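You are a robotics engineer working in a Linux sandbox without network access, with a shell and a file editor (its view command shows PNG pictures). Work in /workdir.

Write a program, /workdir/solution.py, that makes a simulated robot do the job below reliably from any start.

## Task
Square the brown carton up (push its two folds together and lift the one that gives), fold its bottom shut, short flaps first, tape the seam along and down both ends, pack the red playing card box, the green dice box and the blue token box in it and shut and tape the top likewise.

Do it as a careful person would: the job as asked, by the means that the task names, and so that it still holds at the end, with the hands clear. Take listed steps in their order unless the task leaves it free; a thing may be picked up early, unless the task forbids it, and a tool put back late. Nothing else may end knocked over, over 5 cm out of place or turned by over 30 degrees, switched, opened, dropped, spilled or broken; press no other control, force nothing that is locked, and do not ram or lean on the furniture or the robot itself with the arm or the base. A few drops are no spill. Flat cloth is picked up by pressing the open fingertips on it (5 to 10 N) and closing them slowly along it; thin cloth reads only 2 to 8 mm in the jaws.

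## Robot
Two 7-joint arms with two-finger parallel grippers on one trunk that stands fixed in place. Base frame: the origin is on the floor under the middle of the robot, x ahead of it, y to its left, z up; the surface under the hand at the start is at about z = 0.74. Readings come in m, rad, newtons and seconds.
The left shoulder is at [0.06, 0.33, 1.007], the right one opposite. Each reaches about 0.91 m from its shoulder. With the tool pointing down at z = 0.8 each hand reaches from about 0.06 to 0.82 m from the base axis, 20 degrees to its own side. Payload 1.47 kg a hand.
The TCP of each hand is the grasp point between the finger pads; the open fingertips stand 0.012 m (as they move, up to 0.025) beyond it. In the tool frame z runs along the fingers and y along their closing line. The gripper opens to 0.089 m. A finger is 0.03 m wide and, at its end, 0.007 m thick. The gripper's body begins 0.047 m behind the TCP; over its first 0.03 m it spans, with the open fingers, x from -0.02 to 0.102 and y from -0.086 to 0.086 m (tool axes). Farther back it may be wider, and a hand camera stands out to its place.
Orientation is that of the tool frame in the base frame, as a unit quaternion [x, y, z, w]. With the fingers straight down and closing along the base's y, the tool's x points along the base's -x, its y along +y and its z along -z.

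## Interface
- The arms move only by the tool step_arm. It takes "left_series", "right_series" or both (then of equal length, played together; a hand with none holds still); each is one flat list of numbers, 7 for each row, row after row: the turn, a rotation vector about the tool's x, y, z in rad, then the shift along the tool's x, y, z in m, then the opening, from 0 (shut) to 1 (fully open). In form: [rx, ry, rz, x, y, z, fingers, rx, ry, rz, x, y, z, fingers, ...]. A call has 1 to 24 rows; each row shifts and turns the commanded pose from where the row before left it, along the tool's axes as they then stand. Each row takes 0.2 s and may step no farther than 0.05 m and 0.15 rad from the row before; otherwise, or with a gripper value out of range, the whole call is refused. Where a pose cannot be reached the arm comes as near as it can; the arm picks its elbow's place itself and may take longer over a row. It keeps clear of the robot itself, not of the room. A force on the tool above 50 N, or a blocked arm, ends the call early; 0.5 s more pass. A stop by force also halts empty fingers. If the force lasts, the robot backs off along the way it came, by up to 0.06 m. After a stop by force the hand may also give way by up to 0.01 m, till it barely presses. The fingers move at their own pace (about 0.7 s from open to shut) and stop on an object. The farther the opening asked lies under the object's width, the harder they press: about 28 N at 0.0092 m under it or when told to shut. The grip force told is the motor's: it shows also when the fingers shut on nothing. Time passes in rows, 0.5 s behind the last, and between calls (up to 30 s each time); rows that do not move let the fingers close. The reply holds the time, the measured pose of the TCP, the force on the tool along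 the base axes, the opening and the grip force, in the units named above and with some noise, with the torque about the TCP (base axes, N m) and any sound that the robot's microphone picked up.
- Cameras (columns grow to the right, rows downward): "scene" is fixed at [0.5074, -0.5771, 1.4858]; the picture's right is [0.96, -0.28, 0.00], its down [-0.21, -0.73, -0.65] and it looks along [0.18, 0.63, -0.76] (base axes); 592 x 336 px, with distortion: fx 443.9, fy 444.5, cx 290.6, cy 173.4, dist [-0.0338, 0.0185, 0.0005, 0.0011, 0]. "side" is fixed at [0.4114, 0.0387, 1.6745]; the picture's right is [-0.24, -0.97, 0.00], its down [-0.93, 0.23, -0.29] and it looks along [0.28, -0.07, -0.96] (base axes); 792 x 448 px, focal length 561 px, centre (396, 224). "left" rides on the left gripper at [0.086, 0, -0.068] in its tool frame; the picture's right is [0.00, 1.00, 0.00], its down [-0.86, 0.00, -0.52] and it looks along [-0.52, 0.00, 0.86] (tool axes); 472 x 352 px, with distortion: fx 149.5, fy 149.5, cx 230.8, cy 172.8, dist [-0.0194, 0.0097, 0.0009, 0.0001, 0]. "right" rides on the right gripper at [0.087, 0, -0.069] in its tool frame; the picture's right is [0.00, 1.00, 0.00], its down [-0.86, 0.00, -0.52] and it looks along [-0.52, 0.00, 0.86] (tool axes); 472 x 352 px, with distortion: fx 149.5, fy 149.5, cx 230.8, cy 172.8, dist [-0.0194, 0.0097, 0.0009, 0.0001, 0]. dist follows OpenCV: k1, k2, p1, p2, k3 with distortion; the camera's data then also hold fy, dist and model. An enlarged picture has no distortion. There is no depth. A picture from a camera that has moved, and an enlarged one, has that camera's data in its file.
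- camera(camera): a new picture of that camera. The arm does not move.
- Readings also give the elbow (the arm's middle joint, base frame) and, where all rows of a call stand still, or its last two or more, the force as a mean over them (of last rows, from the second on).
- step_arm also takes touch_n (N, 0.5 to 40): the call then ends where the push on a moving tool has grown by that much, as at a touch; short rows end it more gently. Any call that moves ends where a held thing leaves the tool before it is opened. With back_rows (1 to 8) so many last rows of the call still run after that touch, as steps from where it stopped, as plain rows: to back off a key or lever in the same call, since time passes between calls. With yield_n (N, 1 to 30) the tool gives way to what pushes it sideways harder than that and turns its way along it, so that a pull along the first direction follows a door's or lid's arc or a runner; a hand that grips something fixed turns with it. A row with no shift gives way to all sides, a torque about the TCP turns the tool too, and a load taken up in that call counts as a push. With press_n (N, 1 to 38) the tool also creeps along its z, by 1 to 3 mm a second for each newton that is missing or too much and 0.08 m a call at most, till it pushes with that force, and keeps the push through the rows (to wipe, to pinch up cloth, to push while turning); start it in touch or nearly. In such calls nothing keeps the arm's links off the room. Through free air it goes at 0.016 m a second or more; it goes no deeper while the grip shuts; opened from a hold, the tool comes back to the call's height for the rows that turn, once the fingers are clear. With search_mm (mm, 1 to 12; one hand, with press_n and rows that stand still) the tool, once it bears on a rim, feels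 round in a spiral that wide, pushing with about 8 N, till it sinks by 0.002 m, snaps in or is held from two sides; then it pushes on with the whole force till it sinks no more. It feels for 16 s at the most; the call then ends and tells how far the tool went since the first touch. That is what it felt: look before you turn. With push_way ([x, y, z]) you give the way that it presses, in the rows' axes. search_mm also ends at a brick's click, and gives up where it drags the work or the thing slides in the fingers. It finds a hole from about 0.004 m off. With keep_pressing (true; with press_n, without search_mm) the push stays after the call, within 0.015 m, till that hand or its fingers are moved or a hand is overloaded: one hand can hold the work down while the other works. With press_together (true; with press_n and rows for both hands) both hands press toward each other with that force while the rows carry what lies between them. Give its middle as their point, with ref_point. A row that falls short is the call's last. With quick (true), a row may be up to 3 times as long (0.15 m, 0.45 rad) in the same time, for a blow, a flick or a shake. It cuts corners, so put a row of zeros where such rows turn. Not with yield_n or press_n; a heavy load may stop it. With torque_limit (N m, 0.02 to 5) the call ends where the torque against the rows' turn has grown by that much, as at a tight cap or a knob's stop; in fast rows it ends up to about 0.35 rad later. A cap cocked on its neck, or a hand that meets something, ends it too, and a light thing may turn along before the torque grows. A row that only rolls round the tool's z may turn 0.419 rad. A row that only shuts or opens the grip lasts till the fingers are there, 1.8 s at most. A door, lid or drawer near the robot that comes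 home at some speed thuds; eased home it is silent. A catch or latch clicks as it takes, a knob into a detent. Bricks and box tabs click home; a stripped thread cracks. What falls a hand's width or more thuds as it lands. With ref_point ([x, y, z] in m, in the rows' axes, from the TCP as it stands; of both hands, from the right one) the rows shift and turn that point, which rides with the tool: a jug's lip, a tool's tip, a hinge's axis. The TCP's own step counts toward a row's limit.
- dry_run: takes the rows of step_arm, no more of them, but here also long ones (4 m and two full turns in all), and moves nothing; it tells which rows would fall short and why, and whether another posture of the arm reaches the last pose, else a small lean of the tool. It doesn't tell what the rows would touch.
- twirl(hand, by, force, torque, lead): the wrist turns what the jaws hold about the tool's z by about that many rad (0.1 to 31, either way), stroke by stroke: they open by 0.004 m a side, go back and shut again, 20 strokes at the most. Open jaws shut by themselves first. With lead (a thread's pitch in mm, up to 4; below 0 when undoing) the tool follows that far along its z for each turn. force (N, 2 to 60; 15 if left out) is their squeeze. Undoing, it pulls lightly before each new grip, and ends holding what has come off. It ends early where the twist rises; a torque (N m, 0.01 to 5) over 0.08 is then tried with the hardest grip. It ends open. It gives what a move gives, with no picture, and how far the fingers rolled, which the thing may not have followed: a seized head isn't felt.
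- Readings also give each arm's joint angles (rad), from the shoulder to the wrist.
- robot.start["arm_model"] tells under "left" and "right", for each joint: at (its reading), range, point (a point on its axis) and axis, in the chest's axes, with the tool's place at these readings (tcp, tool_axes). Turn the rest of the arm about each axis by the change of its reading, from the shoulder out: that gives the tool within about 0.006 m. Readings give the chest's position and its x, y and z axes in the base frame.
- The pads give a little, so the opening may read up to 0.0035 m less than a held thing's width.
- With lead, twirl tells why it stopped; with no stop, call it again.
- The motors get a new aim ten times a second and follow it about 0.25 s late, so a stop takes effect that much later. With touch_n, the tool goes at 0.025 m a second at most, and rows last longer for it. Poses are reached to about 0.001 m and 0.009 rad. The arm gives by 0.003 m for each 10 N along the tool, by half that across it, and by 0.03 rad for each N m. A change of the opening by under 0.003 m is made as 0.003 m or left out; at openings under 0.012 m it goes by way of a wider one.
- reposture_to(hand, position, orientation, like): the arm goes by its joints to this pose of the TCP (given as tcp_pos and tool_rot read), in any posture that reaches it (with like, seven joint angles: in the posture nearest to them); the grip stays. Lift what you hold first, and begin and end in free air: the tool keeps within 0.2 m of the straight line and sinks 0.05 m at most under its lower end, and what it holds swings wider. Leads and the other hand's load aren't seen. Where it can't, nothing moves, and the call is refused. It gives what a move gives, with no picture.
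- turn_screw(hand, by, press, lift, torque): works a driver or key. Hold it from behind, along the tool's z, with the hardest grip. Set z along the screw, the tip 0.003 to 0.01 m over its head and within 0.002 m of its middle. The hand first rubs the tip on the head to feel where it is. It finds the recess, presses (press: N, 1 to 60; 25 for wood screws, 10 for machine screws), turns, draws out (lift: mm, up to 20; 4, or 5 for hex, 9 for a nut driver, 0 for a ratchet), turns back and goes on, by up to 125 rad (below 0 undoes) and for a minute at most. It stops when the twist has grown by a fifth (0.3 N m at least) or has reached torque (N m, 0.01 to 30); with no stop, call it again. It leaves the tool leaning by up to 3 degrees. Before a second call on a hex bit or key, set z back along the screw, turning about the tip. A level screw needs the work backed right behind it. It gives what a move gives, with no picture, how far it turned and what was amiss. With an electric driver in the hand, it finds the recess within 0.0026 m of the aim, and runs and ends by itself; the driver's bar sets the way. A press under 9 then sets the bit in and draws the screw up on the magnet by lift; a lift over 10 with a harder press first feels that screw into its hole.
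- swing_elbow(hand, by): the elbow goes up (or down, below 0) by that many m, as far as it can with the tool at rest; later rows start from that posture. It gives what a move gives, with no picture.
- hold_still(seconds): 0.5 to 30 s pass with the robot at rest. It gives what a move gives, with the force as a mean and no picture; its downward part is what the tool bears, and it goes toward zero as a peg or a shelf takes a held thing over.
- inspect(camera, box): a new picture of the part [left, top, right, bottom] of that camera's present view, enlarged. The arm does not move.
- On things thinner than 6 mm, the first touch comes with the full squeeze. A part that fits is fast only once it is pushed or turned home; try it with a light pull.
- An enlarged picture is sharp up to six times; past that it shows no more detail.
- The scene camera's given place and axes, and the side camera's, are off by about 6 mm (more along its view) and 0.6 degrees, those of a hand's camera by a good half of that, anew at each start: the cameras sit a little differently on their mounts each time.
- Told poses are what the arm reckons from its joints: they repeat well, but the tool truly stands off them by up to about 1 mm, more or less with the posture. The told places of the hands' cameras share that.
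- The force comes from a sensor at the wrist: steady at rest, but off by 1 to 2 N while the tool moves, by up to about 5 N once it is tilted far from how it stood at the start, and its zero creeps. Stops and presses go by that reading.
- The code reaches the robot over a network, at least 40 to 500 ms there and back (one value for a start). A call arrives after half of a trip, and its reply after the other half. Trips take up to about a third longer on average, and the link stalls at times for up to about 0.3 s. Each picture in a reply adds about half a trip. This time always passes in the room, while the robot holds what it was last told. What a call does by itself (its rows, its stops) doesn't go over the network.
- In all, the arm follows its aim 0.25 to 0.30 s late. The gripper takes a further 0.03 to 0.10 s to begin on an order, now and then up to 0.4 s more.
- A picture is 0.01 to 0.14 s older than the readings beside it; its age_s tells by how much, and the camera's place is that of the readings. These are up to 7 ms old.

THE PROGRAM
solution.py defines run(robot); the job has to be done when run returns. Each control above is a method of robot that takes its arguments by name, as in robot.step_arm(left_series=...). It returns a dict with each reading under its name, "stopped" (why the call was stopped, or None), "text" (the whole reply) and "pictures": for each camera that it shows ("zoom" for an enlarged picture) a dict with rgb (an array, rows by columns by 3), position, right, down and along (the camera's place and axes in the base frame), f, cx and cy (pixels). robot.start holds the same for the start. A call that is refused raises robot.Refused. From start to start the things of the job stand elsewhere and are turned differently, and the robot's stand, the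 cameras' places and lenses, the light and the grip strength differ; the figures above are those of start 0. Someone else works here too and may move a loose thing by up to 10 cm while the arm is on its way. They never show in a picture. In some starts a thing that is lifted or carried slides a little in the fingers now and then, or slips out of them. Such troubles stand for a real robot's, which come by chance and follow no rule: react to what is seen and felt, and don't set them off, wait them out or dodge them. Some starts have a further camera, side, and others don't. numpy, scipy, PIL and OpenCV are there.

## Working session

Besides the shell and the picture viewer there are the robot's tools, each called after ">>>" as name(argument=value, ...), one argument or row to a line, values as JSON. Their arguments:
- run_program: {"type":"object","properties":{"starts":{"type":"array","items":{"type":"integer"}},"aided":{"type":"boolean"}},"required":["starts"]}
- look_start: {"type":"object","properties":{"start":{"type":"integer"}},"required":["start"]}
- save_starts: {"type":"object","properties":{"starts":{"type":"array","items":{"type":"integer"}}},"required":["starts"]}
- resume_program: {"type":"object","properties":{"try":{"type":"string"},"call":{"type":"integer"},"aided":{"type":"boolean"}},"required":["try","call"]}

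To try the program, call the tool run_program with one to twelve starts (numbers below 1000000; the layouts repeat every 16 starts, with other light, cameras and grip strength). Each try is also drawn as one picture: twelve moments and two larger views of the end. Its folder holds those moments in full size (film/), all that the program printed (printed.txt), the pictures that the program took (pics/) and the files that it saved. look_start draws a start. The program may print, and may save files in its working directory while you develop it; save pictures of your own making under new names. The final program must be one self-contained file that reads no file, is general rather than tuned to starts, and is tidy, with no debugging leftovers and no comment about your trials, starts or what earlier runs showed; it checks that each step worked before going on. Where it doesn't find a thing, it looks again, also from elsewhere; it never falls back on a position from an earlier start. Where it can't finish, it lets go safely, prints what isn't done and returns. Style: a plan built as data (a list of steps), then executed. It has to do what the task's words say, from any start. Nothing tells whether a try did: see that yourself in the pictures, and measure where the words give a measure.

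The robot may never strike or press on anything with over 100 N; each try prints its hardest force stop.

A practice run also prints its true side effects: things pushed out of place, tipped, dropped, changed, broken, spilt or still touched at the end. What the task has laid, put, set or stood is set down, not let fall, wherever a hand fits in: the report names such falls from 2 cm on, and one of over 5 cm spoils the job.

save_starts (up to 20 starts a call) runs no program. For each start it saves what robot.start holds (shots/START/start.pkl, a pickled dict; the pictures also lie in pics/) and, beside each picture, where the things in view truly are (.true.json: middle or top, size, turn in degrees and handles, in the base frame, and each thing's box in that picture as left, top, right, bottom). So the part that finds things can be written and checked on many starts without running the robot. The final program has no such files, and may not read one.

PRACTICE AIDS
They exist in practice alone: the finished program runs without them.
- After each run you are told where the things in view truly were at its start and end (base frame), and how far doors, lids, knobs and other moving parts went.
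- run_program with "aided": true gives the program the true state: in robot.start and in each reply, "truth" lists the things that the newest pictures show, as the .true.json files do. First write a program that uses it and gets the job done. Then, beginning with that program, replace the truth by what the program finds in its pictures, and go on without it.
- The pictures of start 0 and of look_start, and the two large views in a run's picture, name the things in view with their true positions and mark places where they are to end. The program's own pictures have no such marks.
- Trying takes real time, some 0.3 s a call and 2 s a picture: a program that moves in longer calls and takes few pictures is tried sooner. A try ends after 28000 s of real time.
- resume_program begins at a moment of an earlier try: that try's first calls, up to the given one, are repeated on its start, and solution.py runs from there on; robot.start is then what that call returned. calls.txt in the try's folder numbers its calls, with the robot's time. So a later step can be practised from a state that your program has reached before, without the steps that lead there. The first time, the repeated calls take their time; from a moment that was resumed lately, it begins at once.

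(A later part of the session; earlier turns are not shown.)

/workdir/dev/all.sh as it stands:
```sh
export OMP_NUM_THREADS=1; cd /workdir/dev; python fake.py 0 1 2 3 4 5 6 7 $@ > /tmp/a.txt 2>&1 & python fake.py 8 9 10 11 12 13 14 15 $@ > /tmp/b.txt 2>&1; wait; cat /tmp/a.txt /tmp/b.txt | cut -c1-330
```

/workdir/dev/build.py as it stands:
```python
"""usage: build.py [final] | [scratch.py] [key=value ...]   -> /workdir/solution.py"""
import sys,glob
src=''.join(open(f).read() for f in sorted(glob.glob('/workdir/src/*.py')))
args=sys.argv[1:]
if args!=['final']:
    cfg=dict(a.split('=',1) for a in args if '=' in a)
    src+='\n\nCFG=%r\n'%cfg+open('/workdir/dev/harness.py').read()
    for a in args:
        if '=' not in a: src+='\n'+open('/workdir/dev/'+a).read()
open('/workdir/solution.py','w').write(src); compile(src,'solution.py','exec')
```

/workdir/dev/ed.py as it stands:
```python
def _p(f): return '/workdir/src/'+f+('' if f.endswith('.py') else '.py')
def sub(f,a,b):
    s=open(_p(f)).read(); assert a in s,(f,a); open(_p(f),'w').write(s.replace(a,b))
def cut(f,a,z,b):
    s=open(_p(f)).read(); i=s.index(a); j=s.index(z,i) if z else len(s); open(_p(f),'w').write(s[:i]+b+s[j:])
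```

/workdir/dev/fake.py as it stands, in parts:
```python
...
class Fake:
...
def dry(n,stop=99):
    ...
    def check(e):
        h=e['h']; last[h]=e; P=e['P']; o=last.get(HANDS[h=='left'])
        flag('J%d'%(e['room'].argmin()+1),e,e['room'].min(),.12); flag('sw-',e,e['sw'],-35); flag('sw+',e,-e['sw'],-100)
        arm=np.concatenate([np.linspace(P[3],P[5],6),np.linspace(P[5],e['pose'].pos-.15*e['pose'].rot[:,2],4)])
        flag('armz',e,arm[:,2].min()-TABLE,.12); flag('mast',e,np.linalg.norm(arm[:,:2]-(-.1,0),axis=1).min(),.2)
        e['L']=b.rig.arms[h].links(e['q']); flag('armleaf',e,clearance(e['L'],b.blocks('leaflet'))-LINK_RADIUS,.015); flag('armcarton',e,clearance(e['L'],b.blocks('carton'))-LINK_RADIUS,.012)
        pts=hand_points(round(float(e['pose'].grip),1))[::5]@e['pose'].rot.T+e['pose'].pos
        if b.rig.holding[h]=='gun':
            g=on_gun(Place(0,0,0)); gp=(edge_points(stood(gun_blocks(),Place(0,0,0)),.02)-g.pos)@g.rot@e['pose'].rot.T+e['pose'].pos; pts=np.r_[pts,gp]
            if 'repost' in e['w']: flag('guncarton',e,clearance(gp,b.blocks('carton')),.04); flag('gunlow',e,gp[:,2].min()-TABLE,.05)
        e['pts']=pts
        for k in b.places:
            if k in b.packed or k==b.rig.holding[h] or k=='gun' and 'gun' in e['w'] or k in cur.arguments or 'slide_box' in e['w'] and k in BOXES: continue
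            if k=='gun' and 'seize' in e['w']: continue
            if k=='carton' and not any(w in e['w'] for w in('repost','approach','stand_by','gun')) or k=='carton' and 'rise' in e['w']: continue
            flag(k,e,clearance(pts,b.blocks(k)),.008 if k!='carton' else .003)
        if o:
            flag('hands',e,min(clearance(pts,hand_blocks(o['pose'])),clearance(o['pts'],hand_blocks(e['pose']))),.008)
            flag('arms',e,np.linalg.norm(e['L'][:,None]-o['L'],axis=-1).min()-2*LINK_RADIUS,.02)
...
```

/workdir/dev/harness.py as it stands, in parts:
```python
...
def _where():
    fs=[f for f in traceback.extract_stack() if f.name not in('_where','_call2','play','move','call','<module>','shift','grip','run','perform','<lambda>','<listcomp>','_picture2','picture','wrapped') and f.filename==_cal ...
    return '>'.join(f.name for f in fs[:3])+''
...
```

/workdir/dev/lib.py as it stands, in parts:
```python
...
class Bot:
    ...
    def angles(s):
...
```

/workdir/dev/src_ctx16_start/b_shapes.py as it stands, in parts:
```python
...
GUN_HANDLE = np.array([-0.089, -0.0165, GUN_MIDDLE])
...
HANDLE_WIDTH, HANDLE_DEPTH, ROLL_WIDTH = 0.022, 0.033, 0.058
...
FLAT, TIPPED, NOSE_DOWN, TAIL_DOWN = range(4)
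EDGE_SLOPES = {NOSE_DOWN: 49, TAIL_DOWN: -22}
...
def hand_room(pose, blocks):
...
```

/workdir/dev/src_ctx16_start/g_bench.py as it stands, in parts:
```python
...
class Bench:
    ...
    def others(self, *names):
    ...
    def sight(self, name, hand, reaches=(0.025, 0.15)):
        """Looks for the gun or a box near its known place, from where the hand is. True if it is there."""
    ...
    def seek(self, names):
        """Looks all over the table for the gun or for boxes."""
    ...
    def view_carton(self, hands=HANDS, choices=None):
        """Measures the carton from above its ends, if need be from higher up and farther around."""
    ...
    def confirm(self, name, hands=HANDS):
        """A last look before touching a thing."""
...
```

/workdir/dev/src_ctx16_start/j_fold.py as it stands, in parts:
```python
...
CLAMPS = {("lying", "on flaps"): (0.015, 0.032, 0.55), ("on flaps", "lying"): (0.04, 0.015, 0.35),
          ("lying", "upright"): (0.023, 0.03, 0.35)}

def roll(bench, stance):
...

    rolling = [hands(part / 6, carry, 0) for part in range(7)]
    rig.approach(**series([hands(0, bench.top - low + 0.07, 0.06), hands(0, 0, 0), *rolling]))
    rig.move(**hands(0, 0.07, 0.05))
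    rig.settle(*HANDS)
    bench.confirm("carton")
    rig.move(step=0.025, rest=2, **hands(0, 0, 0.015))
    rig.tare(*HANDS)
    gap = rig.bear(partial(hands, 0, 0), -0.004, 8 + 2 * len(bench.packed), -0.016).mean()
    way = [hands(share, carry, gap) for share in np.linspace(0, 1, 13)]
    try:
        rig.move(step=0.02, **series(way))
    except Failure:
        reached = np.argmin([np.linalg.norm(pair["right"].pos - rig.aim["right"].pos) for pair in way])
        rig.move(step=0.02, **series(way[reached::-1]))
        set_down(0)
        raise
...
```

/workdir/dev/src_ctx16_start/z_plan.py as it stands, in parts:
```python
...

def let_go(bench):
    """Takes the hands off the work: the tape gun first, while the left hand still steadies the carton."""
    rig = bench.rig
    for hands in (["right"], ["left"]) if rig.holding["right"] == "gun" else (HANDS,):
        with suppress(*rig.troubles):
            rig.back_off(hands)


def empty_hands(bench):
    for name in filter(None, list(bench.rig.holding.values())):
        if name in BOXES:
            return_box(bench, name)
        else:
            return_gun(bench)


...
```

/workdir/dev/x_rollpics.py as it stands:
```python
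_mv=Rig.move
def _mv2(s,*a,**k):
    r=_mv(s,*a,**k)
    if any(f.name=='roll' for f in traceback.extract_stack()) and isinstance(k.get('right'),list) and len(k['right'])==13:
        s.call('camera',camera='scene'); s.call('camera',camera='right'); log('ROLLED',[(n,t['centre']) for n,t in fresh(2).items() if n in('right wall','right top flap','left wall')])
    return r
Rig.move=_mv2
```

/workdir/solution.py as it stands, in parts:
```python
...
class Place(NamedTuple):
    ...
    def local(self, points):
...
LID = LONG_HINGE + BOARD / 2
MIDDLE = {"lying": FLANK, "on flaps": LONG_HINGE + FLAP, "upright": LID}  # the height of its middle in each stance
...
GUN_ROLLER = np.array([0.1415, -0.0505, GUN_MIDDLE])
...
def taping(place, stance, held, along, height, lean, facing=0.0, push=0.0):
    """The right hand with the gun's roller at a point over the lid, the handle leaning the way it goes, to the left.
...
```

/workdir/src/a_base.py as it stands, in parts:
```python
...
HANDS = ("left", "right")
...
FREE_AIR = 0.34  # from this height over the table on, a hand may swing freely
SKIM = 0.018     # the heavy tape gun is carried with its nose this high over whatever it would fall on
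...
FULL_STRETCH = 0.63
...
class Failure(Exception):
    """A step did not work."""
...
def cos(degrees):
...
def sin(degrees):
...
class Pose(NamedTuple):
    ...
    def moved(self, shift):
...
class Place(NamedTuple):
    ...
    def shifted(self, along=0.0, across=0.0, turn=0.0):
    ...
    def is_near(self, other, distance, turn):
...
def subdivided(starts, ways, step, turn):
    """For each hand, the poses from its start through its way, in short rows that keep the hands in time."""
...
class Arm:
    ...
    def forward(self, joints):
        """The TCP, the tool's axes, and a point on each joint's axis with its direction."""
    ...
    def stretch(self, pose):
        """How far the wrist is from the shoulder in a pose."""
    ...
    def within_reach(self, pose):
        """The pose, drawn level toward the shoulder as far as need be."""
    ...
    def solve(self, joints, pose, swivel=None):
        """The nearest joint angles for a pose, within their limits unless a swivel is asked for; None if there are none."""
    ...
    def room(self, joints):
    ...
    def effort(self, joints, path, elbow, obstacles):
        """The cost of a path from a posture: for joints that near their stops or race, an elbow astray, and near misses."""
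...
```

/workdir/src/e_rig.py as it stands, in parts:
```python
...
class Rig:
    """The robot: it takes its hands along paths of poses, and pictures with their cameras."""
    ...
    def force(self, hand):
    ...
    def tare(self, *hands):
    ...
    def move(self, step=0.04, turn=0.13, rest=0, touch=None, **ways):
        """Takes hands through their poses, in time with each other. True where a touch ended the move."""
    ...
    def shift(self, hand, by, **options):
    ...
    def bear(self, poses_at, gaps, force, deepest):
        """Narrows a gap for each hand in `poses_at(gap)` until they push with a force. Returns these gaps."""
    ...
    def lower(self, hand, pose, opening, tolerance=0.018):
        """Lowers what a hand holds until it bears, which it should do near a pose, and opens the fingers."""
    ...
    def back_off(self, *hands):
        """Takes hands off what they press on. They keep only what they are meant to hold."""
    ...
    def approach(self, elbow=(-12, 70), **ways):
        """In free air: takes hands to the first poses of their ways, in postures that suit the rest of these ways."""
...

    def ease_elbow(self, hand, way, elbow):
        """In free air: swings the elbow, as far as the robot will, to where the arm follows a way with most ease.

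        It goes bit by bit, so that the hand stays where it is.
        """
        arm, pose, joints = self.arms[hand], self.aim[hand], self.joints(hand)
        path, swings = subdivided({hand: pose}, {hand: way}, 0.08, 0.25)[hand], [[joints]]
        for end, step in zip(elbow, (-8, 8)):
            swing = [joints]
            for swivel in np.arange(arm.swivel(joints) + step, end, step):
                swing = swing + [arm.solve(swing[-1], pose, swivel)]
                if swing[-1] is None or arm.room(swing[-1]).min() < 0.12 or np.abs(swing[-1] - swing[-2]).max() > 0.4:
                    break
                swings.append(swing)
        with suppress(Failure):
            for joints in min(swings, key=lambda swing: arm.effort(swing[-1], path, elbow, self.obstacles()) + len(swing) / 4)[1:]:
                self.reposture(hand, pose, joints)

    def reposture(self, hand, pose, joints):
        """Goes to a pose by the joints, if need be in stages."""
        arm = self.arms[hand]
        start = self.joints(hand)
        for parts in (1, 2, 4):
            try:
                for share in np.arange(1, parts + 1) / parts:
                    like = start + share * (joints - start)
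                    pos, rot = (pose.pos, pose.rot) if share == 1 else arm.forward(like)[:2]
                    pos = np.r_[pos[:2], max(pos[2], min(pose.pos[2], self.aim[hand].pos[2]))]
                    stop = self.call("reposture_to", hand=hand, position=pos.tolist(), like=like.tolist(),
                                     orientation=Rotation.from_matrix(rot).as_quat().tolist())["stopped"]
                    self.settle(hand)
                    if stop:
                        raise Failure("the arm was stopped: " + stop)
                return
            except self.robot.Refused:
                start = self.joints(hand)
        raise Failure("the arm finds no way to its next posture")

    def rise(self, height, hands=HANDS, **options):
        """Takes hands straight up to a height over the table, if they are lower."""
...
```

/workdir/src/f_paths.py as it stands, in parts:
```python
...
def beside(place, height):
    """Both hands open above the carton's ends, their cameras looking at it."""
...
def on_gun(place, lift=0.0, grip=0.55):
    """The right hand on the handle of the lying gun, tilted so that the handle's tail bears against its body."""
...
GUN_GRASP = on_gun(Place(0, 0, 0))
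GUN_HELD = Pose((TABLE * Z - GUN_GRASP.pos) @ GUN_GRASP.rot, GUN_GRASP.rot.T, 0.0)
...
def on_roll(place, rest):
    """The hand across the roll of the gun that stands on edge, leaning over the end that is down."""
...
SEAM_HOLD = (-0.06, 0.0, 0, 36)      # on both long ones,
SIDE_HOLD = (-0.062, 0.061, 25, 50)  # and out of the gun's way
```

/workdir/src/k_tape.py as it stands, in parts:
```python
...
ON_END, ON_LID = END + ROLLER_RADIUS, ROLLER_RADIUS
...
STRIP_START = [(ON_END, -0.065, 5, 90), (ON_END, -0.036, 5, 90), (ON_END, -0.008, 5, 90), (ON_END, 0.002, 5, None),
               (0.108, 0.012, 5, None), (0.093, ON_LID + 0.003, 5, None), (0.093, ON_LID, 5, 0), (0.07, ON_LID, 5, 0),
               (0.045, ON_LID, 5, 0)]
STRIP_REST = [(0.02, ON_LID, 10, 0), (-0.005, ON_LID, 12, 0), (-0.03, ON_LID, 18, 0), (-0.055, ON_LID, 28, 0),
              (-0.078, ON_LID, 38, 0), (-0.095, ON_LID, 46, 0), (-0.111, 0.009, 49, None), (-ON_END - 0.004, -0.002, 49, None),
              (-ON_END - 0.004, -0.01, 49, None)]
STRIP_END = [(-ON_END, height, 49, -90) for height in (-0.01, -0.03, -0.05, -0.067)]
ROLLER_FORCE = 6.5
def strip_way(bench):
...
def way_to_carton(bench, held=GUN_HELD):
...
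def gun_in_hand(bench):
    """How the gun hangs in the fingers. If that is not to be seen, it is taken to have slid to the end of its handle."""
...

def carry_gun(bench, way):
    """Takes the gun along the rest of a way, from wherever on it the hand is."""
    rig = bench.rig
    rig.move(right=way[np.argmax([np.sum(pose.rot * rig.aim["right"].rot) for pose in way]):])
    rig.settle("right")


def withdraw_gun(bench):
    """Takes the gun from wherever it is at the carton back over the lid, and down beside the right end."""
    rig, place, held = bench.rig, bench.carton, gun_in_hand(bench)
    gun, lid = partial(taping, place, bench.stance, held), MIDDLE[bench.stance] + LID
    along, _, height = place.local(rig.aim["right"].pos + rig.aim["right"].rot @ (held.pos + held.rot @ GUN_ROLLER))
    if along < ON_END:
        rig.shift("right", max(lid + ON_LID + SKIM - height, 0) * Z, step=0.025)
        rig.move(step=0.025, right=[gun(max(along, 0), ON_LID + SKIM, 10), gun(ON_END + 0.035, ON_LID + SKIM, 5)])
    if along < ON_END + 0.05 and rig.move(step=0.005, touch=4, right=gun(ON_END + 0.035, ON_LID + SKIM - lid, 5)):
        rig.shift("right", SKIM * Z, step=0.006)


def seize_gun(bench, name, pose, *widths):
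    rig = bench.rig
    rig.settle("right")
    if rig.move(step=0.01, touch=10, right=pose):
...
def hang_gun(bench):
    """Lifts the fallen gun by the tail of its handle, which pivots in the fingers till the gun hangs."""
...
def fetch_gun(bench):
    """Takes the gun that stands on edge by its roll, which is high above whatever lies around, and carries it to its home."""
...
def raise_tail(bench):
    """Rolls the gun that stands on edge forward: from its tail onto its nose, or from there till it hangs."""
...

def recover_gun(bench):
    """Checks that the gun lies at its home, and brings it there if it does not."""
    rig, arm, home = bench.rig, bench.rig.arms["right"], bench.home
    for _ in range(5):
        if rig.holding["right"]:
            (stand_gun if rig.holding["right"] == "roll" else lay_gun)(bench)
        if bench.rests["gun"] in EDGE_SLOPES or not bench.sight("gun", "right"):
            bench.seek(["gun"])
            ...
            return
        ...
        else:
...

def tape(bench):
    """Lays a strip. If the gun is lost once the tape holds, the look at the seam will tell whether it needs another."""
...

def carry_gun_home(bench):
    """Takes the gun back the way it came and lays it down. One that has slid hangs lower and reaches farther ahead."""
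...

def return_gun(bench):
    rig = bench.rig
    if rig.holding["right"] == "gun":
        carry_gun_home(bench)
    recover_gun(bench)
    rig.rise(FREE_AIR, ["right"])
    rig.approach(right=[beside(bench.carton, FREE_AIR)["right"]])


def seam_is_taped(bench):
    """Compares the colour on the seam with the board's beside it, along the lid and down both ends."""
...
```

```bash
cd /workdir/dev; python - <<'E'
from ed import *
sub('k_tape','''        rig.move(step=0.025, right=[gun(max(along, 0), ON_LID + SKIM, 10), gun(ON_END + 0.035, ON_LID + SKIM, 5)])
''','''        rig.move(step=0.025, right=[gun(to, ON_LID + SKIM, lean) for to, lean in ((0, 10), (ON_END + 0.035, 5)) if to > along])
''')
sub('k_tape','''    if along < ON_END + 0.05 and rig.move(step=0.005''','''    if rig.move(step=0.005''')
sub('k_tape','''def carry_gun(bench, way):''','''def slide_of(held):
    """How far the gun has slid in the fingers: toward its nose, to its left and up."""
    return GUN_GRASP.rot @ (held.pos - GUN_HELD.pos)


def carry_gun(bench, way):''')
cut('k_tape','def recover_gun','def tape(bench)','''def grasp_gun(bench, onward):
    """Lifts the lying gun just off the table by its handle, in a posture that suits the way onward."""
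    rig, place = bench.rig, bench.places["gun"]
    rig.rise(FREE_AIR, ["right"])
    rig.approach(right=[rig.arms["right"].within_reach(on_gun(place, 0.28)), on_gun(place), *onward])
    rig.move(right=on_gun(place, 0.14))
    if not bench.sight("gun", "right"):
        bench.seek(["gun"])
        raise Failure("the tape gun is not where it was")
    if "gun" not in rig.lost:
        bench.home = bench.places["gun"]
    rig.move(right=on_gun(bench.places["gun"], 0.07))
    bench.confirm("gun", ["right"])
    seize_gun(bench, "gun", on_gun(bench.places["gun"]), HANDLE_WIDTH)
    rig.shift("right", SKIM * Z, step=0.006)


def carry_gun_home(bench):
    """Takes the gun back the way it came and lays it down."""
    rig, home = bench.rig, bench.home
    bench.places["gun"] = home
    way = way_to_carton(bench, gun_in_hand(bench))[::-1]
    rig.ease_elbow("right", way, (-12, 70))
    carry_gun(bench, way)
    laid = on_gun(home.shifted(*-slide_of(gun_in_hand(bench))[:2]), grip=0.0)
    rig.move(step=0.005, touch=12, right=laid.moved(0.01 * Z))  # a drooping nose touches first
    rig.lower("right", laid, GUN_GRASP.grip)
    rig.move(step=0.02, right=on_gun(home, 0.14))


def recover_gun(bench):
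    """Brings the gun to its home from wherever it is, and checks that it lies there."""
    rig, arm, home = bench.rig, bench.rig.arms["right"], bench.home
    for _ in range(5):
        if rig.holding["right"]:
            {"gun": carry_gun_home, "roll": stand_gun, "tail": lay_gun}[rig.holding["right"]](bench)
        if bench.rests["gun"] in EDGE_SLOPES or not bench.sight("gun", "right"):
            bench.seek(["gun"])
        place, rest = bench.places["gun"], bench.rests["gun"]
        if rest == FLAT and place.is_near(home, 0.035, 20):
            rig.lost.discard("gun")
            return
        rig.lost.add("gun")
        if rest == FLAT and place.is_near(home, 0.18, 70) and hand_room(on_gun(place), bench.others("gun")) > 0.015:
            grasp_gun(bench, [on_gun(home)])
        elif rest not in EDGE_SLOPES:
            hang_gun(bench)
        elif place.is_near(home.shifted(GUN_HANDLE[0]), 0.1, 40) or arm.stretch(on_roll(place, rest)) > FULL_STRETCH - 0.015:
            raise_tail(bench)
        else:
            fetch_gun(bench)
    raise Failure("the tape gun does not lie at its home")


def take_gun(bench):
    if bench.rig.holding["right"] != "gun":
        if "gun" in bench.rig.lost:
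            recover_gun(bench)
        grasp_gun(bench, way_to_carton(bench) + ([] if bench.attempt % 2 else strip_way(bench)))
        carry_gun(bench, way_to_carton(bench))


def roll_strip(bench, held):
    """Rolls one strip up the right end, along the seam and down the left end. The left hand makes way once the tape holds."""
    rig, place, push = bench.rig, bench.carton, ROLLER_FORCE
    gun, left = partial(taping, place, bench.stance, held), partial(on_lid, place, bench.stance)

    def roll_along(way):
        nonlocal push
        for *where, facing in way:
            if facing is None:
                rig.move(step=0.007, right=gun(*where))
                push = ROLLER_FORCE
                continue
            for _ in range(4):
                rig.move(step=0.007, turn=0.06, rest=2, right=gun(*where, facing, push))
                missing = ROLLER_FORCE - rig.force("right") @ (Z * cos(facing) + place.along * sin(facing))
                push += np.clip(0.8 * missing, -5, 5)
                if missing < 2:
                    break
            else:
                raise Failure("the roller does not bear on the carton")

    rig.move(rest=2, right=[gun(ON_END + 0.035, -0.06, 5), gun(ON_END + 0.015, -0.062, 5)])
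    rig.tare("right")
    rig.sounds.clear()
    roll_along(STRIP_START)
    if "rip" not in rig.sounds:
        raise Failure("the tape has not taken hold")
    bench.doubts, bench.angles[:] = [bench.state], 90
    rig.move(step=0.02, rest=2, left=[left(*SEAM_HOLD, 0.3, 0.025), left(*SIDE_HOLD, 0.0, 0.025), left(*SIDE_HOLD, 0.0, 0.008)])
    rig.tare("left")
    rig.bear(lambda gap: {"left": left(*SIDE_HOLD, 0.0, gap)}, -0.009, 21, -0.022)
    roll_along(STRIP_REST)
    rig.tare("right")
    roll_along(STRIP_END)
    for lean in (43, 39, 35, 31):  # till the blade has cut the tape
        if [sound for sound in rig.sounds if sound in ("rip", "snap")][-1:] == ["rip"]:
            rig.move(step=0.005, turn=0.05, rest=2, right=gun(*STRIP_END[-1][:2], lean, -90, push))
    rig.move(step=0.006, right=gun(-ON_END - 0.02, -0.066, 35))
    rig.move(left=[left(*SIDE_HOLD, 0.0, 0.02), left(*SIDE_HOLD, 0.0, 0.04).moved(0.03 * place.across)])


def lay_strip(bench):
    """Takes the gun to the carton, holds the long flaps down with the left hand and tapes them."""
    take_gun(bench)
    rig, held = bench.rig, gun_in_hand(bench)
    if any(abs(slide_of(held)[:2]) > (0.03, 0.008)):
        return_gun(bench)
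        raise Failure("the tape gun has slid in the fingers")
    carry_gun(bench, way_to_carton(bench, held))
    rig.ease_elbow("right", strip_way(bench), (-5, 65))
    left = partial(on_lid, bench.view_carton(["left"]), bench.stance)
    rig.approach((25, 85), left=[left(*SEAM_HOLD, 0.75, 0.12), left(*SEAM_HOLD, 0, 0), left(*SIDE_HOLD, 0, 0)])
    bench.confirm("carton", ["left"])
    rig.move(rest=2, left=left(*SEAM_HOLD, 0.75, 0.05))
    rig.tare("left")
    rig.move(step=0.005, left=[left(*SEAM_HOLD, grip, gap) for grip, gap in ((0.65, 0.02), (0.5, 0), (0.3, -0.003))])
    rig.bear(lambda gap: {"left": left(*SEAM_HOLD, 0.2, gap)}, -0.009, 17, -0.02)
    try:
        roll_strip(bench, held)
    finally:
        if rig.holding["right"]:
            rig.back_off("right")
            withdraw_gun(bench)
    bench.view_carton(["left"])
    if not bench.taped:
        raise Failure("the flaps have sprung open")


''')
s=open('/workdir/src/k_tape.py').read()
i=s.rindex('def carry_gun_home'); j=s.index('def seam_is_taped')
s=s[:i]+'''def return_gun(bench):
    recover_gun(bench)
    bench.rig.rise(FREE_AIR, ["right"])
    bench.rig.approach(right=[beside(bench.carton, FREE_AIR)["right"]])


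'''+s[j:]
open('/workdir/src/k_tape.py','w').write(s)
sub('k_tape','''        rig.shift("right", SKIM * Z, step=0.006)


def seize_gun''','''        rig.shift("right", SKIM * Z, step=0.006)
        held = gun_in_hand(bench)
    carry_gun(bench, way_to_carton(bench, held))


def seize_gun''')
cut('z_plan','def let_go','def empty_hands','''def let_go(bench):
    """Takes the hands off the work and up into free air; one that holds the tape gun stays low."""
    rig = bench.rig
    with suppress(*rig.troubles):
        rig.back_off(*HANDS)
        rig.rise(FREE_AIR, [hand for hand in HANDS if rig.holding[hand] != "gun"], step=0.015)


''')
E
grep -n "rig.lost\|\.lost" ../src/*.py; python build.py final; bash all.sh r
```

```text
../src/e_rig.py:19:        self.lost = set()      # what has slipped in or from the fingers and is not yet set right
../src/e_rig.py:82:                self.lost.add(name)
../src/g_bench.py:78:        return (FLAT, TIPPED) if name in self.rig.lost else (FLAT,)
../src/g_bench.py:172:        return name == "gun" and name in self.rig.lost and len(views) > 2 and self.pick_out_on_edge(views)
../src/k_tape.py:161:    if "gun" not in rig.lost:
../src/k_tape.py:192:            rig.lost.discard("gun")
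../src/k_tape.py:194:        rig.lost.add("gun")
../src/k_tape.py:208:        if "gun" in bench.rig.lost:
../src/l_pack.py:174:        fallen = colour in bench.rig.lost
../src/z_plan.py:63:    if bench.stance != "lying" and "gun" not in bench.rig.lost:
L0 [  0.51  -0.18 -82.8 ] t593 rep take_gR,tapeL,take_gR,tapeL 9 withdrR J7 0.0 | 21 withdrR J7 0.1
L1 [  0.45  -0.21 -76.8 ] t605 rep rollR,take_gR,tapeL,returnR,rollR,tapeL,returnR 22 repostR gunlow 18
L2 [  0.49  -0.15 -76.8 ] t611 rep take_gR,tapeL,tapeL,spreadL,fold_lL,tapeL,tapeL 9 withdrR J7 0.1 | 21 withdrR J7 0.1
L3 [  0.46  -0.28 -84.  ] t616 rep tapeR,tapeR,tapeL,packR,packR,take_gR,tapeL 9 repostR gunlow 17
L4 [  0.46  -0.16 -74.4 ] t594 rep take_gR,tapeL,rollR,spreadL,spreadR,packL,take_gR,tapeL,tapeL 
L5 [  0.46  -0.31 -88.8 ] t639 rep squareR,take_gR,tapeR,tapeL,returnR,returnR,returnR,rollR,packR,take_gR,tapeL 9 repostR gunlow 18 | 9 withdrR J7 0.1 | 10 repostR gunlow 18 | 16 pick_uR blue 7 | 21 withdrR J7 0.1
L6 [  0.46  -0.27 -84.  ] t633 rep fold_sR,tapeR,tapeR,tapeL,packR,packR,take_gR,tapeL 9 repostR gunlow 17 | 21 roll_sR J7 0.0
L7 [  0.45  -0.28 -84.  ] t671 rep make_rL,take_gR,tapeL,tapeL 4 squareL green 7 | 15 pick_uR green 5
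L8 [  0.49  -0.27 -87.6 ] t637 rep take_gR,tapeL,returnR,packR,packR,take_gR,tapeL,returnR 9 roll_sR J7 0.0 | 21 roll_sR J7 0.0
L9 [  0.49  -0.22 -84.  ] t603 rep take_gR,tapeL,take_gR,tapeL 9 roll_sR J7 0.0 | 21 withdrR J7 0.0
L10 [  0.47  -0.26 -84.  ] t634 rep tapeL,spreadR,packR,take_gR,tapeL,returnR 21 roll_sR J7 0.0
L11 [  0.46  -0.25 -81.6 ] t644 rep make_rR,take_gR,tapeL,returnR,returnR,returnR,returnR,returnR,returnR,rollR,packR,packR,take_gR,tapeL 9 roll_sR J7 0.0 | 10 repostR gunlow 17 | 10 lowerR J3 0.0 | 15 pick_uR J1 0.1 | 21 roll_sR J7 0.0
L12 [  0.46  -0.21 -78.  ] t605 rep make_rR,take_gR,tapeL,packL,take_gR,tapeL 8 seizeR armcarton 4 | 9 roll_sR J7 0.0 | 10 lowerR armcarton 2 | 21 withdrR J7 0.0
L13 [  0.45  -0.24 -79.2 ] t629 rep rollR,tapeL,rollR,tapeR,tapeR,tapeL 8 carry_R sw- -40.2 | 21 repostR gunlow 18
   SHORT return_gun>rise right [-3.1  0.4  2.7  2.6  0.3  0.1 -0.6]
L14 [  0.45  -0.21 -76.8 ] t596 rep take_gR,tapeL,packR,fold_sL,take_gR,tapeL 8 repostR armz 119 | 9 roll_sR J7 0.0 | 21 roll_sR J7 0.0 | 22 FAIL a hand cannot reach its place | 22 riseR J1 0.0
L15 [  0.51  -0.18 -84.  ] t608 rep make_rR,take_gR,tapeL,returnR,packL,take_gR,tapeL 9 withdrR J7 0.0 | 10 repostR gunlow 17 | 21 withdrR J7 0.1
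```

```bash
cd /workdir/dev; python - <<'E'
from ed import *
cut('k_tape','def withdraw_gun','def seize_gun','''def withdraw_gun(bench):
    """Takes the gun from wherever it is at the carton back over the lid, and down beside the right end."""
    rig, place, held = bench.rig, bench.carton, gun_in_hand(bench)
    along, _, height = place.local(rig.aim["right"].pos + rig.aim["right"].rot @ (held.pos + held.rot @ GUN_ROLLER))
    if along < ON_END:
        rig.shift("right", max(MIDDLE[bench.stance] + LID + ON_LID + SKIM - height, 0) * Z, step=0.025)
        rig.move(step=0.025, right=[taping(place, bench.stance, held, onward, ON_LID + SKIM, lean)
                                    for onward, lean in ((0, 10), (ON_END + 0.015, 5)) if onward > along])
    if rig.move(step=0.005, touch=5, right=way_to_carton(bench, held)[-1]):
        rig.shift("right", SKIM * Z, step=0.006)


''')
sub('k_tape','right=[gun(ON_END + 0.035, -0.06, 5), gun(ON_END + 0.015, -0.062, 5)])','right=gun(ON_END + 0.015, -0.062, 5))')
E
sed -i "s/flag('gunlow',e,gp\[:,2\].min()-TABLE,.05)/flag('gunlow',e,gp[:,2].min()-TABLE,.01)/" fake.py; python build.py final; bash all.sh r; cp solution_094.py /tmp/old.py; grep -n "solution.py\|src" off.py | head -3
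```

```text
L0 [  0.51  -0.18 -82.8 ] t595 rep take_gR,tapeL,rollR,tapeL 9 withdrR J7 0.0
L1 [  0.45  -0.21 -76.8 ] t611 rep rollR,take_gR,tapeL,returnR,returnR,rollR,tapeL,returnR,returnR 
L2 [  0.49  -0.15 -76.8 ] t611 rep take_gR,tapeL,tapeL,spreadL,fold_lL,take_gR,tapeL,tapeL 21 withdrR J7 0.1
L3 [  0.46  -0.28 -84.  ] t622 rep tapeR,tapeR,tapeL,returnR,packR,packR,take_gR,tapeL,returnR 
L4 [  0.46  -0.16 -74.4 ] t594 rep take_gR,tapeL,rollR,spreadL,packL,take_gR,tapeL,tapeL,returnR 
L5 [  0.46  -0.31 -88.8 ] t629 rep squareR,take_gR,tapeR,tapeL,returnR,packR,tapeL 16 pick_uR blue 7 | 21 withdrR J7 0.1
L6 [  0.46  -0.27 -84.  ] t632 rep fold_sR,tapeR,tapeR,tapeL,packR,packR,take_gR,tapeL 21 roll_sR J7 0.0
L7 [  0.45  -0.28 -84.  ] t674 rep make_rL,take_gR,tapeL,returnR,tapeL 4 squareL green 7 | 15 pick_uR green 5
L8 [  0.49  -0.27 -87.6 ] t640 rep take_gR,tapeL,returnR,fold_lR,take_gR,tapeL,returnR 9 roll_sR J7 0.0 | 21 withdrR J7 0.0
L9 [  0.49  -0.22 -84.  ] t602 rep take_gR,tapeL,tapeL 9 roll_sR J7 0.0 | 21 withdrR J7 0.0
L10 [  0.47  -0.26 -84.  ] t632 rep tapeL,returnR,packR,take_gR,tapeL,returnR 14 riseL arms 16 | 21 withdrR J7 0.0
L11 [  0.46  -0.25 -81.6 ] t644 rep make_rR,take_gR,tapeL,returnR,returnR,returnR,returnR,returnR,returnR,rollR,packR,packR,take_gR,tapeL 9 roll_sR J7 0.0 | 10 lowerR J3 0.0 | 15 pick_uR J1 0.1 | 21 roll_sR J7 0.0
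L12 [  0.46  -0.21 -78.  ] t608 rep make_rR,take_gR,tapeL,returnR,rollR,packL,take_gR,tapeL 8 seizeR armcarton 4 | 9 roll_sR J7 0.0 | 10 lowerR armcarton -11 | 21 withdrR J7 0.0
L13 [  0.45  -0.24 -79.2 ] t631 rep rollR,tapeL,returnR,rollR,tapeR,tapeR,tapeL 8 carry_R sw- -40.2
L14 [  0.45  -0.21 -76.8 ] t603 rep take_gR,tapeL,packR,fold_sL,take_gR,tapeL 8 repostR armz 119 | 9 roll_sR J7 0.0 | 21 roll_sR J7 0.0
L15 [  0.51  -0.18 -84.  ] t611 rep make_rR,take_gR,tapeL,returnR,packL,fold_lR,take_gR,tapeL,returnR 9 withdrR J7 0.1 | 10 lowerR sw- -45.9 | 10 riseR J3 0.1 | 22 lowerR sw- -39.8
3:exec(''.join(open(f).read() for f in sorted(glob.glob('/workdir/src/*.py'))))
```

```bash
cd /workdir/dev; for l in 8 11; do python fake.py $l v stop=11 | grep -E "gun|tape" | grep -v "roll_along\| l sw" | sed 's/take_gun>//; s/tape>lay_strip>//; s/return_gun>recover_gun>//' | cut -c1-120; python fake.py $l v stop=11 | grep roll_along | awk 'NR%5==1' | sed 's/tape>lay_strip>//'; done; python - <<'E'
import sys; sys.argv=sys.argv[:1]
from fake import *
print(Fake().arms['right'].limits)
E
```

```text
grasp_gun>rise r sw18 [ 1.1 -0.2 -1.3  1.8  0.   1.5  1.4]
grasp_gun>approach>reposture r sw42 [-2.3  0.7  1.9  2.2 -0.7  0.4  0. ]
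grasp_gun>approach r sw40 [-2.3  0.6  1.8  2.2 -0.7  0.4  0. ]
grasp_gun r sw26 [-1.9  0.5  1.1  2.4 -0.8 -0.1  0.1]
grasp_gun r sw18 [-1.4  0.5  0.7  2.4 -0.7 -0.3 -0. ]
grasp_gun>seize_gun r sw16 [-1.2  0.7  0.4  2.3 -0.6 -0.5 -0.2]
grasp_gun>seize_gun>seize r sw16 [-1.2  0.7  0.4  2.3 -0.6 -0.5 -0.2]
grasp_gun r sw16 [-1.3  0.6  0.5  2.3 -0.6 -0.5 -0.2]
carry_gun r sw22 [-0.9  0.5  0.9  1.8 -1.2  1.4 -1.1]
carry_gun r sw-9 [-1.  -0.3  0.5  2.6 -0.7  0.1 -2.1]
carry_gun r sw-9 [-1.  -0.3  0.5  2.6 -0.7  0.1 -2.1]
roll_strip r sw25 [ 0.3 -0.7 -0.6  2.7 -0.6  0.3 -3.1]
roll_strip r sw-2 [ 0.2 -0.   0.7  2.2 -1.   1.1 -2. ]
back_off r sw-2 [ 0.2 -0.   0.7  2.2 -1.   1.1 -2. ]
withdraw_gun r sw-7 [ 0.2 -0.1  0.7  2.  -0.9  1.2 -2.2]
withdraw_gun r sw32 [ 0.4 -0.8 -0.5  2.5 -0.5  0.6 -3.1]
withdraw_gun r sw12 [ 0.  -0.5 -0.4  2.6 -0.8  0.3 -2.5]
withdraw_gun r sw2 [-0.3 -0.2 -0.1  2.5 -1.2  0.2 -1.8]
carry_gun_home>carry_gun r sw-0 [-0.5  0.6 -0.   1.3 -0.   1.3 -0.5]
carry_gun_home>carry_gun r sw54 [-1.7  1.   1.2  2.3  0.8 -0.5 -1.7]
carry_gun_home r sw56 [-1.7  1.1  1.2  2.3  0.8 -0.5 -1.7]
carry_gun_home>lower r sw58 [-1.7  1.1  1.2  2.3  0.7 -0.6 -1.7]
carry_gun_home>lower>release r sw58 [-1.7  1.1  1.2  2.3  0.7 -0.6 -1.7]
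carry_gun_home r sw22 [-1.8  0.4  1.3  2.3  1.1 -0.1 -1.6]
return_gun>rise r sw-23 [-1.9 -0.4  1.1  2.1  1.2  0.7 -1.3]
return_gun>approach>reposture r sw-12 [-1.7 -0.2  1.2  1.8  0.4  1.6  1. ]
return_gun>approach r sw-12 [-1.7 -0.2  1.2  1.8  0.4  1.6  1. ]
roll_strip>roll_along r sw21 [ 0.3 -0.7 -0.5  2.7 -0.6  0.3 -3. ]
roll_strip>roll_along r sw25 [ 0.4 -0.7 -0.4  2.5 -0.5  0.6 -3. ]
roll_strip>roll_along r sw2 [ 0.3 -0.7 -0.   2.5 -0.6  0.6 -2.6]
roll_strip>roll_along r sw5 [ 0.3  0.1  0.8  2.  -1.1  1.5 -2.1]
roll_strip>roll_along r sw7 [ 0.3  0.2  0.8  2.  -1.2  1.4 -2. ]
grasp_gun>rise r sw20 [ 1.  -0.3 -1.1  1.8 -0.   1.5  1.3]
grasp_gun>approach>reposture r sw42 [-2.6  0.7  2.1  2.4 -0.8  0.5  0.2]
grasp_gun>approach r sw39 [-2.6  0.7  2.1  2.5 -0.8  0.4  0.2]
grasp_gun r sw14 [-2.1  0.2  1.4  2.6 -0.8 -0.3  0.2]
grasp_gun r sw15 [-1.4  0.4  0.8  2.7 -0.4 -0.5 -0.2]
grasp_gun>seize_gun r sw20 [-1.2  0.6  0.6  2.6 -0.2 -0.7 -0.4]
grasp_gun>seize_gun>seize r sw20 [-1.2  0.6  0.6  2.6 -0.2 -0.7 -0.4]
grasp_gun r sw19 [-1.2  0.6  0.6  2.6 -0.2 -0.6 -0.4]
carry_gun r sw21 [-0.8  0.4  0.9  1.8 -1.1  1.4 -1. ]
carry_gun r sw-7 [-0.8 -0.3  0.4  2.7 -0.7  0.  -2.3]
carry_gun r sw-7 [-0.8 -0.3  0.4  2.7 -0.7  0.  -2.3]
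roll_strip r sw35 [ 0.4 -0.8 -0.7  2.7 -0.7  0.4 -3.1]
roll_strip r sw-7 [ 0.4 -0.2  0.7  2.3 -1.   1.1 -2. ]
back_off r sw-7 [ 0.4 -0.2  0.7  2.3 -1.   1.1 -2. ]
withdraw_gun r sw-12 [ 0.4 -0.3  0.6  2.1 -0.8  1.2 -2.2]
withdraw_gun r sw43 [ 0.6 -0.9 -0.6  2.5 -0.6  0.7 -3.1]
withdraw_gun r sw20 [ 0.2 -0.6 -0.5  2.6 -0.9  0.3 -2.5]
withdraw_gun r sw5 [-0.1 -0.3 -0.3  2.6 -1.2  0.2 -1.9]
carry_gun_home>ease_elbow>reposture r sw13 [ 0.3 -0.3 -0.7  2.6 -1.4  0.3 -1.8]
carry_gun_home>ease_elbow>reposture r sw21 [ 0.5 -0.4 -0.9  2.6 -1.5  0.4 -1.7]
carry_gun_home>ease_elbow>reposture r sw29 [ 0.7 -0.6 -1.   2.6 -1.5  0.5 -1.7]
carry_gun_home>ease_elbow>reposture r sw37 [ 0.8 -0.7 -1.1  2.6 -1.6  0.7 -1.7]
carry_gun_home>ease_elbow>reposture r sw45 [ 0.9 -0.8 -1.1  2.6 -1.6  0.8 -1.7]
carry_gun_home>carry_gun r sw37 [ 2.  -0.7 -2.1  1.4 -0.6  1.5 -0.1]
carry_gun_home>carry_gun r sw4 [ 2.3 -0.5 -3.   2.6 -0.5 -0.7 -0. ]
carry_gun_home r sw4 [ 2.3 -0.5 -3.   2.6 -0.5 -0.7 -0. ]
carry_gun_home>lower r sw4 [ 2.4 -0.6 -3.   2.6 -0.5 -0.8 -0.1]
carry_gun_home>lower>release r sw4 [ 2.4 -0.6 -3.   2.6 -0.5 -0.8 -0.1]
carry_gun_home r sw2 [ 2.  -0.1 -2.8  2.5 -1.3 -0.4  0.8]
return_gun>rise r sw-1 [ 2.   0.  -2.8  1.9 -2.5 -0.7  2.2]
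return_gun>approach>reposture r sw60 [ 1.4 -0.8 -1.2  1.8 -0.5  1.6  1.7]
return_gun>approach r sw60 [ 1.4 -0.8 -1.2  1.8 -0.5  1.6  1.7]
roll_strip>roll_along r sw31 [ 0.4 -0.8 -0.6  2.7 -0.7  0.4 -3. ]
roll_strip>roll_along r sw35 [ 0.5 -0.9 -0.5  2.6 -0.6  0.6 -3. ]
roll_strip>roll_along r sw8 [ 0.5 -0.8 -0.1  2.6 -0.6  0.7 -2.7]
roll_strip>roll_along r sw-2 [ 0.4 -0.   0.7  2.1 -1.1  1.4 -2.1]
roll_strip>roll_along r sw1 [ 0.4  0.   0.7  2.2 -1.1  1.4 -2. ]
[[-3.0543  3.0543]
 [-2.0246  2.0595]
 [-3.0543  3.0543]
 [-0.0524  3.1591]
 [-3.0543  3.0543]
 [-1.6581  3.1067]
 [-3.0543  3.0543]]
```

```bash
cd /workdir/dev; python - <<'E'
from ed import *
cut('e_rig','    def ease_elbow','    def reposture(','''    def ease_elbow(self, hand, way, elbow):
        """In free air: swings the elbow, as far as the robot will, to where the arm follows a way with most ease.

        It goes bit by bit, so that the hand stays where it is.
        """
        arm, pose, joints = self.arms[hand], self.aim[hand], self.joints(hand)
        path, swings = subdivided({hand: pose}, {hand: way}, 0.08, 0.25)[hand], [[joints]]
        for end, step in zip(elbow, (-8, 8)):
            swing = [joints]
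            for swivel in np.arange(arm.swivel(joints) + step, end, step):
                swing = swing + [arm.solve(swing[-1], pose, swivel)]
                if (swing[-1] is None or arm.room(swing[-1]).min() < 0.12
                        or np.linalg.norm(arm.forward(np.mean(swing[-2:], 0))[0] - pose.pos) > 0.008):
                    break
                swings.append(swing)
        with suppress(Failure):
            for joints in min(swings, key=lambda swing: arm.effort(swing[-1], path, elbow, self.obstacles()) + len(swing) / 8)[1:]:
                self.reposture(hand, pose, joints)

''')
E
python build.py final; bash all.sh r | sed 's/returnR/rR/g; s/tapeR/tR/g'
```

```text
L0 [  0.51  -0.18 -82.8 ] t604 rep take_gR,tR,tapeL,rR,rollR,tapeL,rR 
L1 [  0.45  -0.21 -76.8 ] t627 rep rollR,take_gR,tapeL,rR,rR,rR,rR,rR,rR,take_gR,tR,tR,tapeL,rR,rR,rR 
L2 [  0.49  -0.15 -76.8 ] t614 rep take_gR,tapeL,tapeL,rR,spreadL,fold_lL,tapeL,tapeL 
L3 [  0.46  -0.28 -84.  ] t622 rep tR,tR,tapeL,rR,packR,packR,take_gR,tapeL,rR 
L4 [  0.46  -0.16 -74.4 ] t603 rep take_gR,tapeL,rR,rollR,rollR,spreadL,spreadR,packL,take_gR,tapeL,tapeL,rR 
L5 [  0.46  -0.31 -88.8 ] t654 rep squareR,take_gR,tR,tR,tapeL,rR,rR,rR,rollR,packR,take_gR,tR,tapeL,rR,rR,rR,rR 16 pick_uR blue 7
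L6 [  0.46  -0.27 -84.  ] t650 rep fold_sR,tR,tR,tR,tapeL,rR,packR,packR,take_gR,tR,tR,tapeL,rR,rR,rR 
L7 [  0.45  -0.28 -84.  ] t674 rep make_rL,take_gR,tapeL,rR,tapeL 4 squareL green 7 | 15 pick_uR green 5
L8 [  0.49  -0.27 -87.6 ] t657 rep take_gR,tR,tR,tR,tapeL,rR,rR,rR,packR,packR,take_gR,tR,tapeL,rR,rR 21 withdrR J7 0.1
L9 [  0.49  -0.22 -84.  ] t615 rep take_gR,tR,tR,tapeL,rR,take_gR,tR,tapeL 21 withdrR J7 0.1
L10 [  0.47  -0.26 -84.  ] t651 rep tapeL,rR,rR,spreadR,packR,take_gR,tR,tR,tapeL,rR,rR,rR 
L11 [  0.46  -0.25 -81.6 ] t657 rep make_rR,take_gR,tR,tR,tR,tR,tapeL,rR,rR,rR,rR,packR,packR,take_gR,tR,tR,tR,tapeL,rR,rR,rR 10 riseR J1 0.0 | 22 riseR J1 0.0
L12 [  0.46  -0.21 -78.  ] t622 rep make_rR,take_gR,tR,tR,tapeL,rR,rR,packL,take_gR,tR,tapeL,rR 8 seizeR armcarton 4 | 14 riseL arms 18
L13 [  0.45  -0.24 -79.2 ] t637 rep rollR,tapeL,rR,rollR,tR,tR,tR,tapeL,rR 8 carry_R sw- -40.2
   SHORT return_gun>rise right [-3.1  0.4  2.7  2.6  0.3  0.1 -0.6]
L14 [  0.45  -0.21 -76.8 ] t264 rep take_gR,tR,tR,tR,tapeL,rR,rR 8 repostR armz 119 | 10 FAIL a hand cannot reach its place | 10 riseR J1 0.0
L15 [  0.51  -0.18 -84.  ] t618 rep make_rR,take_gR,tR,tapeL,rR,rollR,fold_lR,take_gR,rR,rR 
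```

```bash
cd /workdir/dev; python - <<'E'
from ed import *
sub('j_fold','("lying", "upright"): (0.023, 0.03, 0.35)}','("lying", "upright"): (0.015, 0.01, 0.55)}')
sub('j_fold','-0.004, 8 + 2 * len(bench.packed), -0.016)','-0.004, 9 + 2 * len(bench.packed) + bench.attempt, -0.016)')
E
cat > x_rec.py <<'E'
REC=[]; _pl=Rig.call
def _rec(s,name,**a):
    q0={h:s.joints(h) for h in HANDS}; r=_pl(s,name,**a)
    if name=='step_arm' and not r['stopped']:
        REC.extend((h,q0[h],a[h+'_series'],s.joints(h),_where()) for h in HANDS if h+'_series' in a); pickle.dump((s.robot.start['arm_model'],REC),open('rec.pkl','wb'))
    return r
Rig.call=_rec
E
sed -i "s/'_where','_call2',/'_where','_call2','_rec','_mv2',/" harness.py
python build.py x_rec.py x_rollpics.py stop=14
```

```text
(no output)
```

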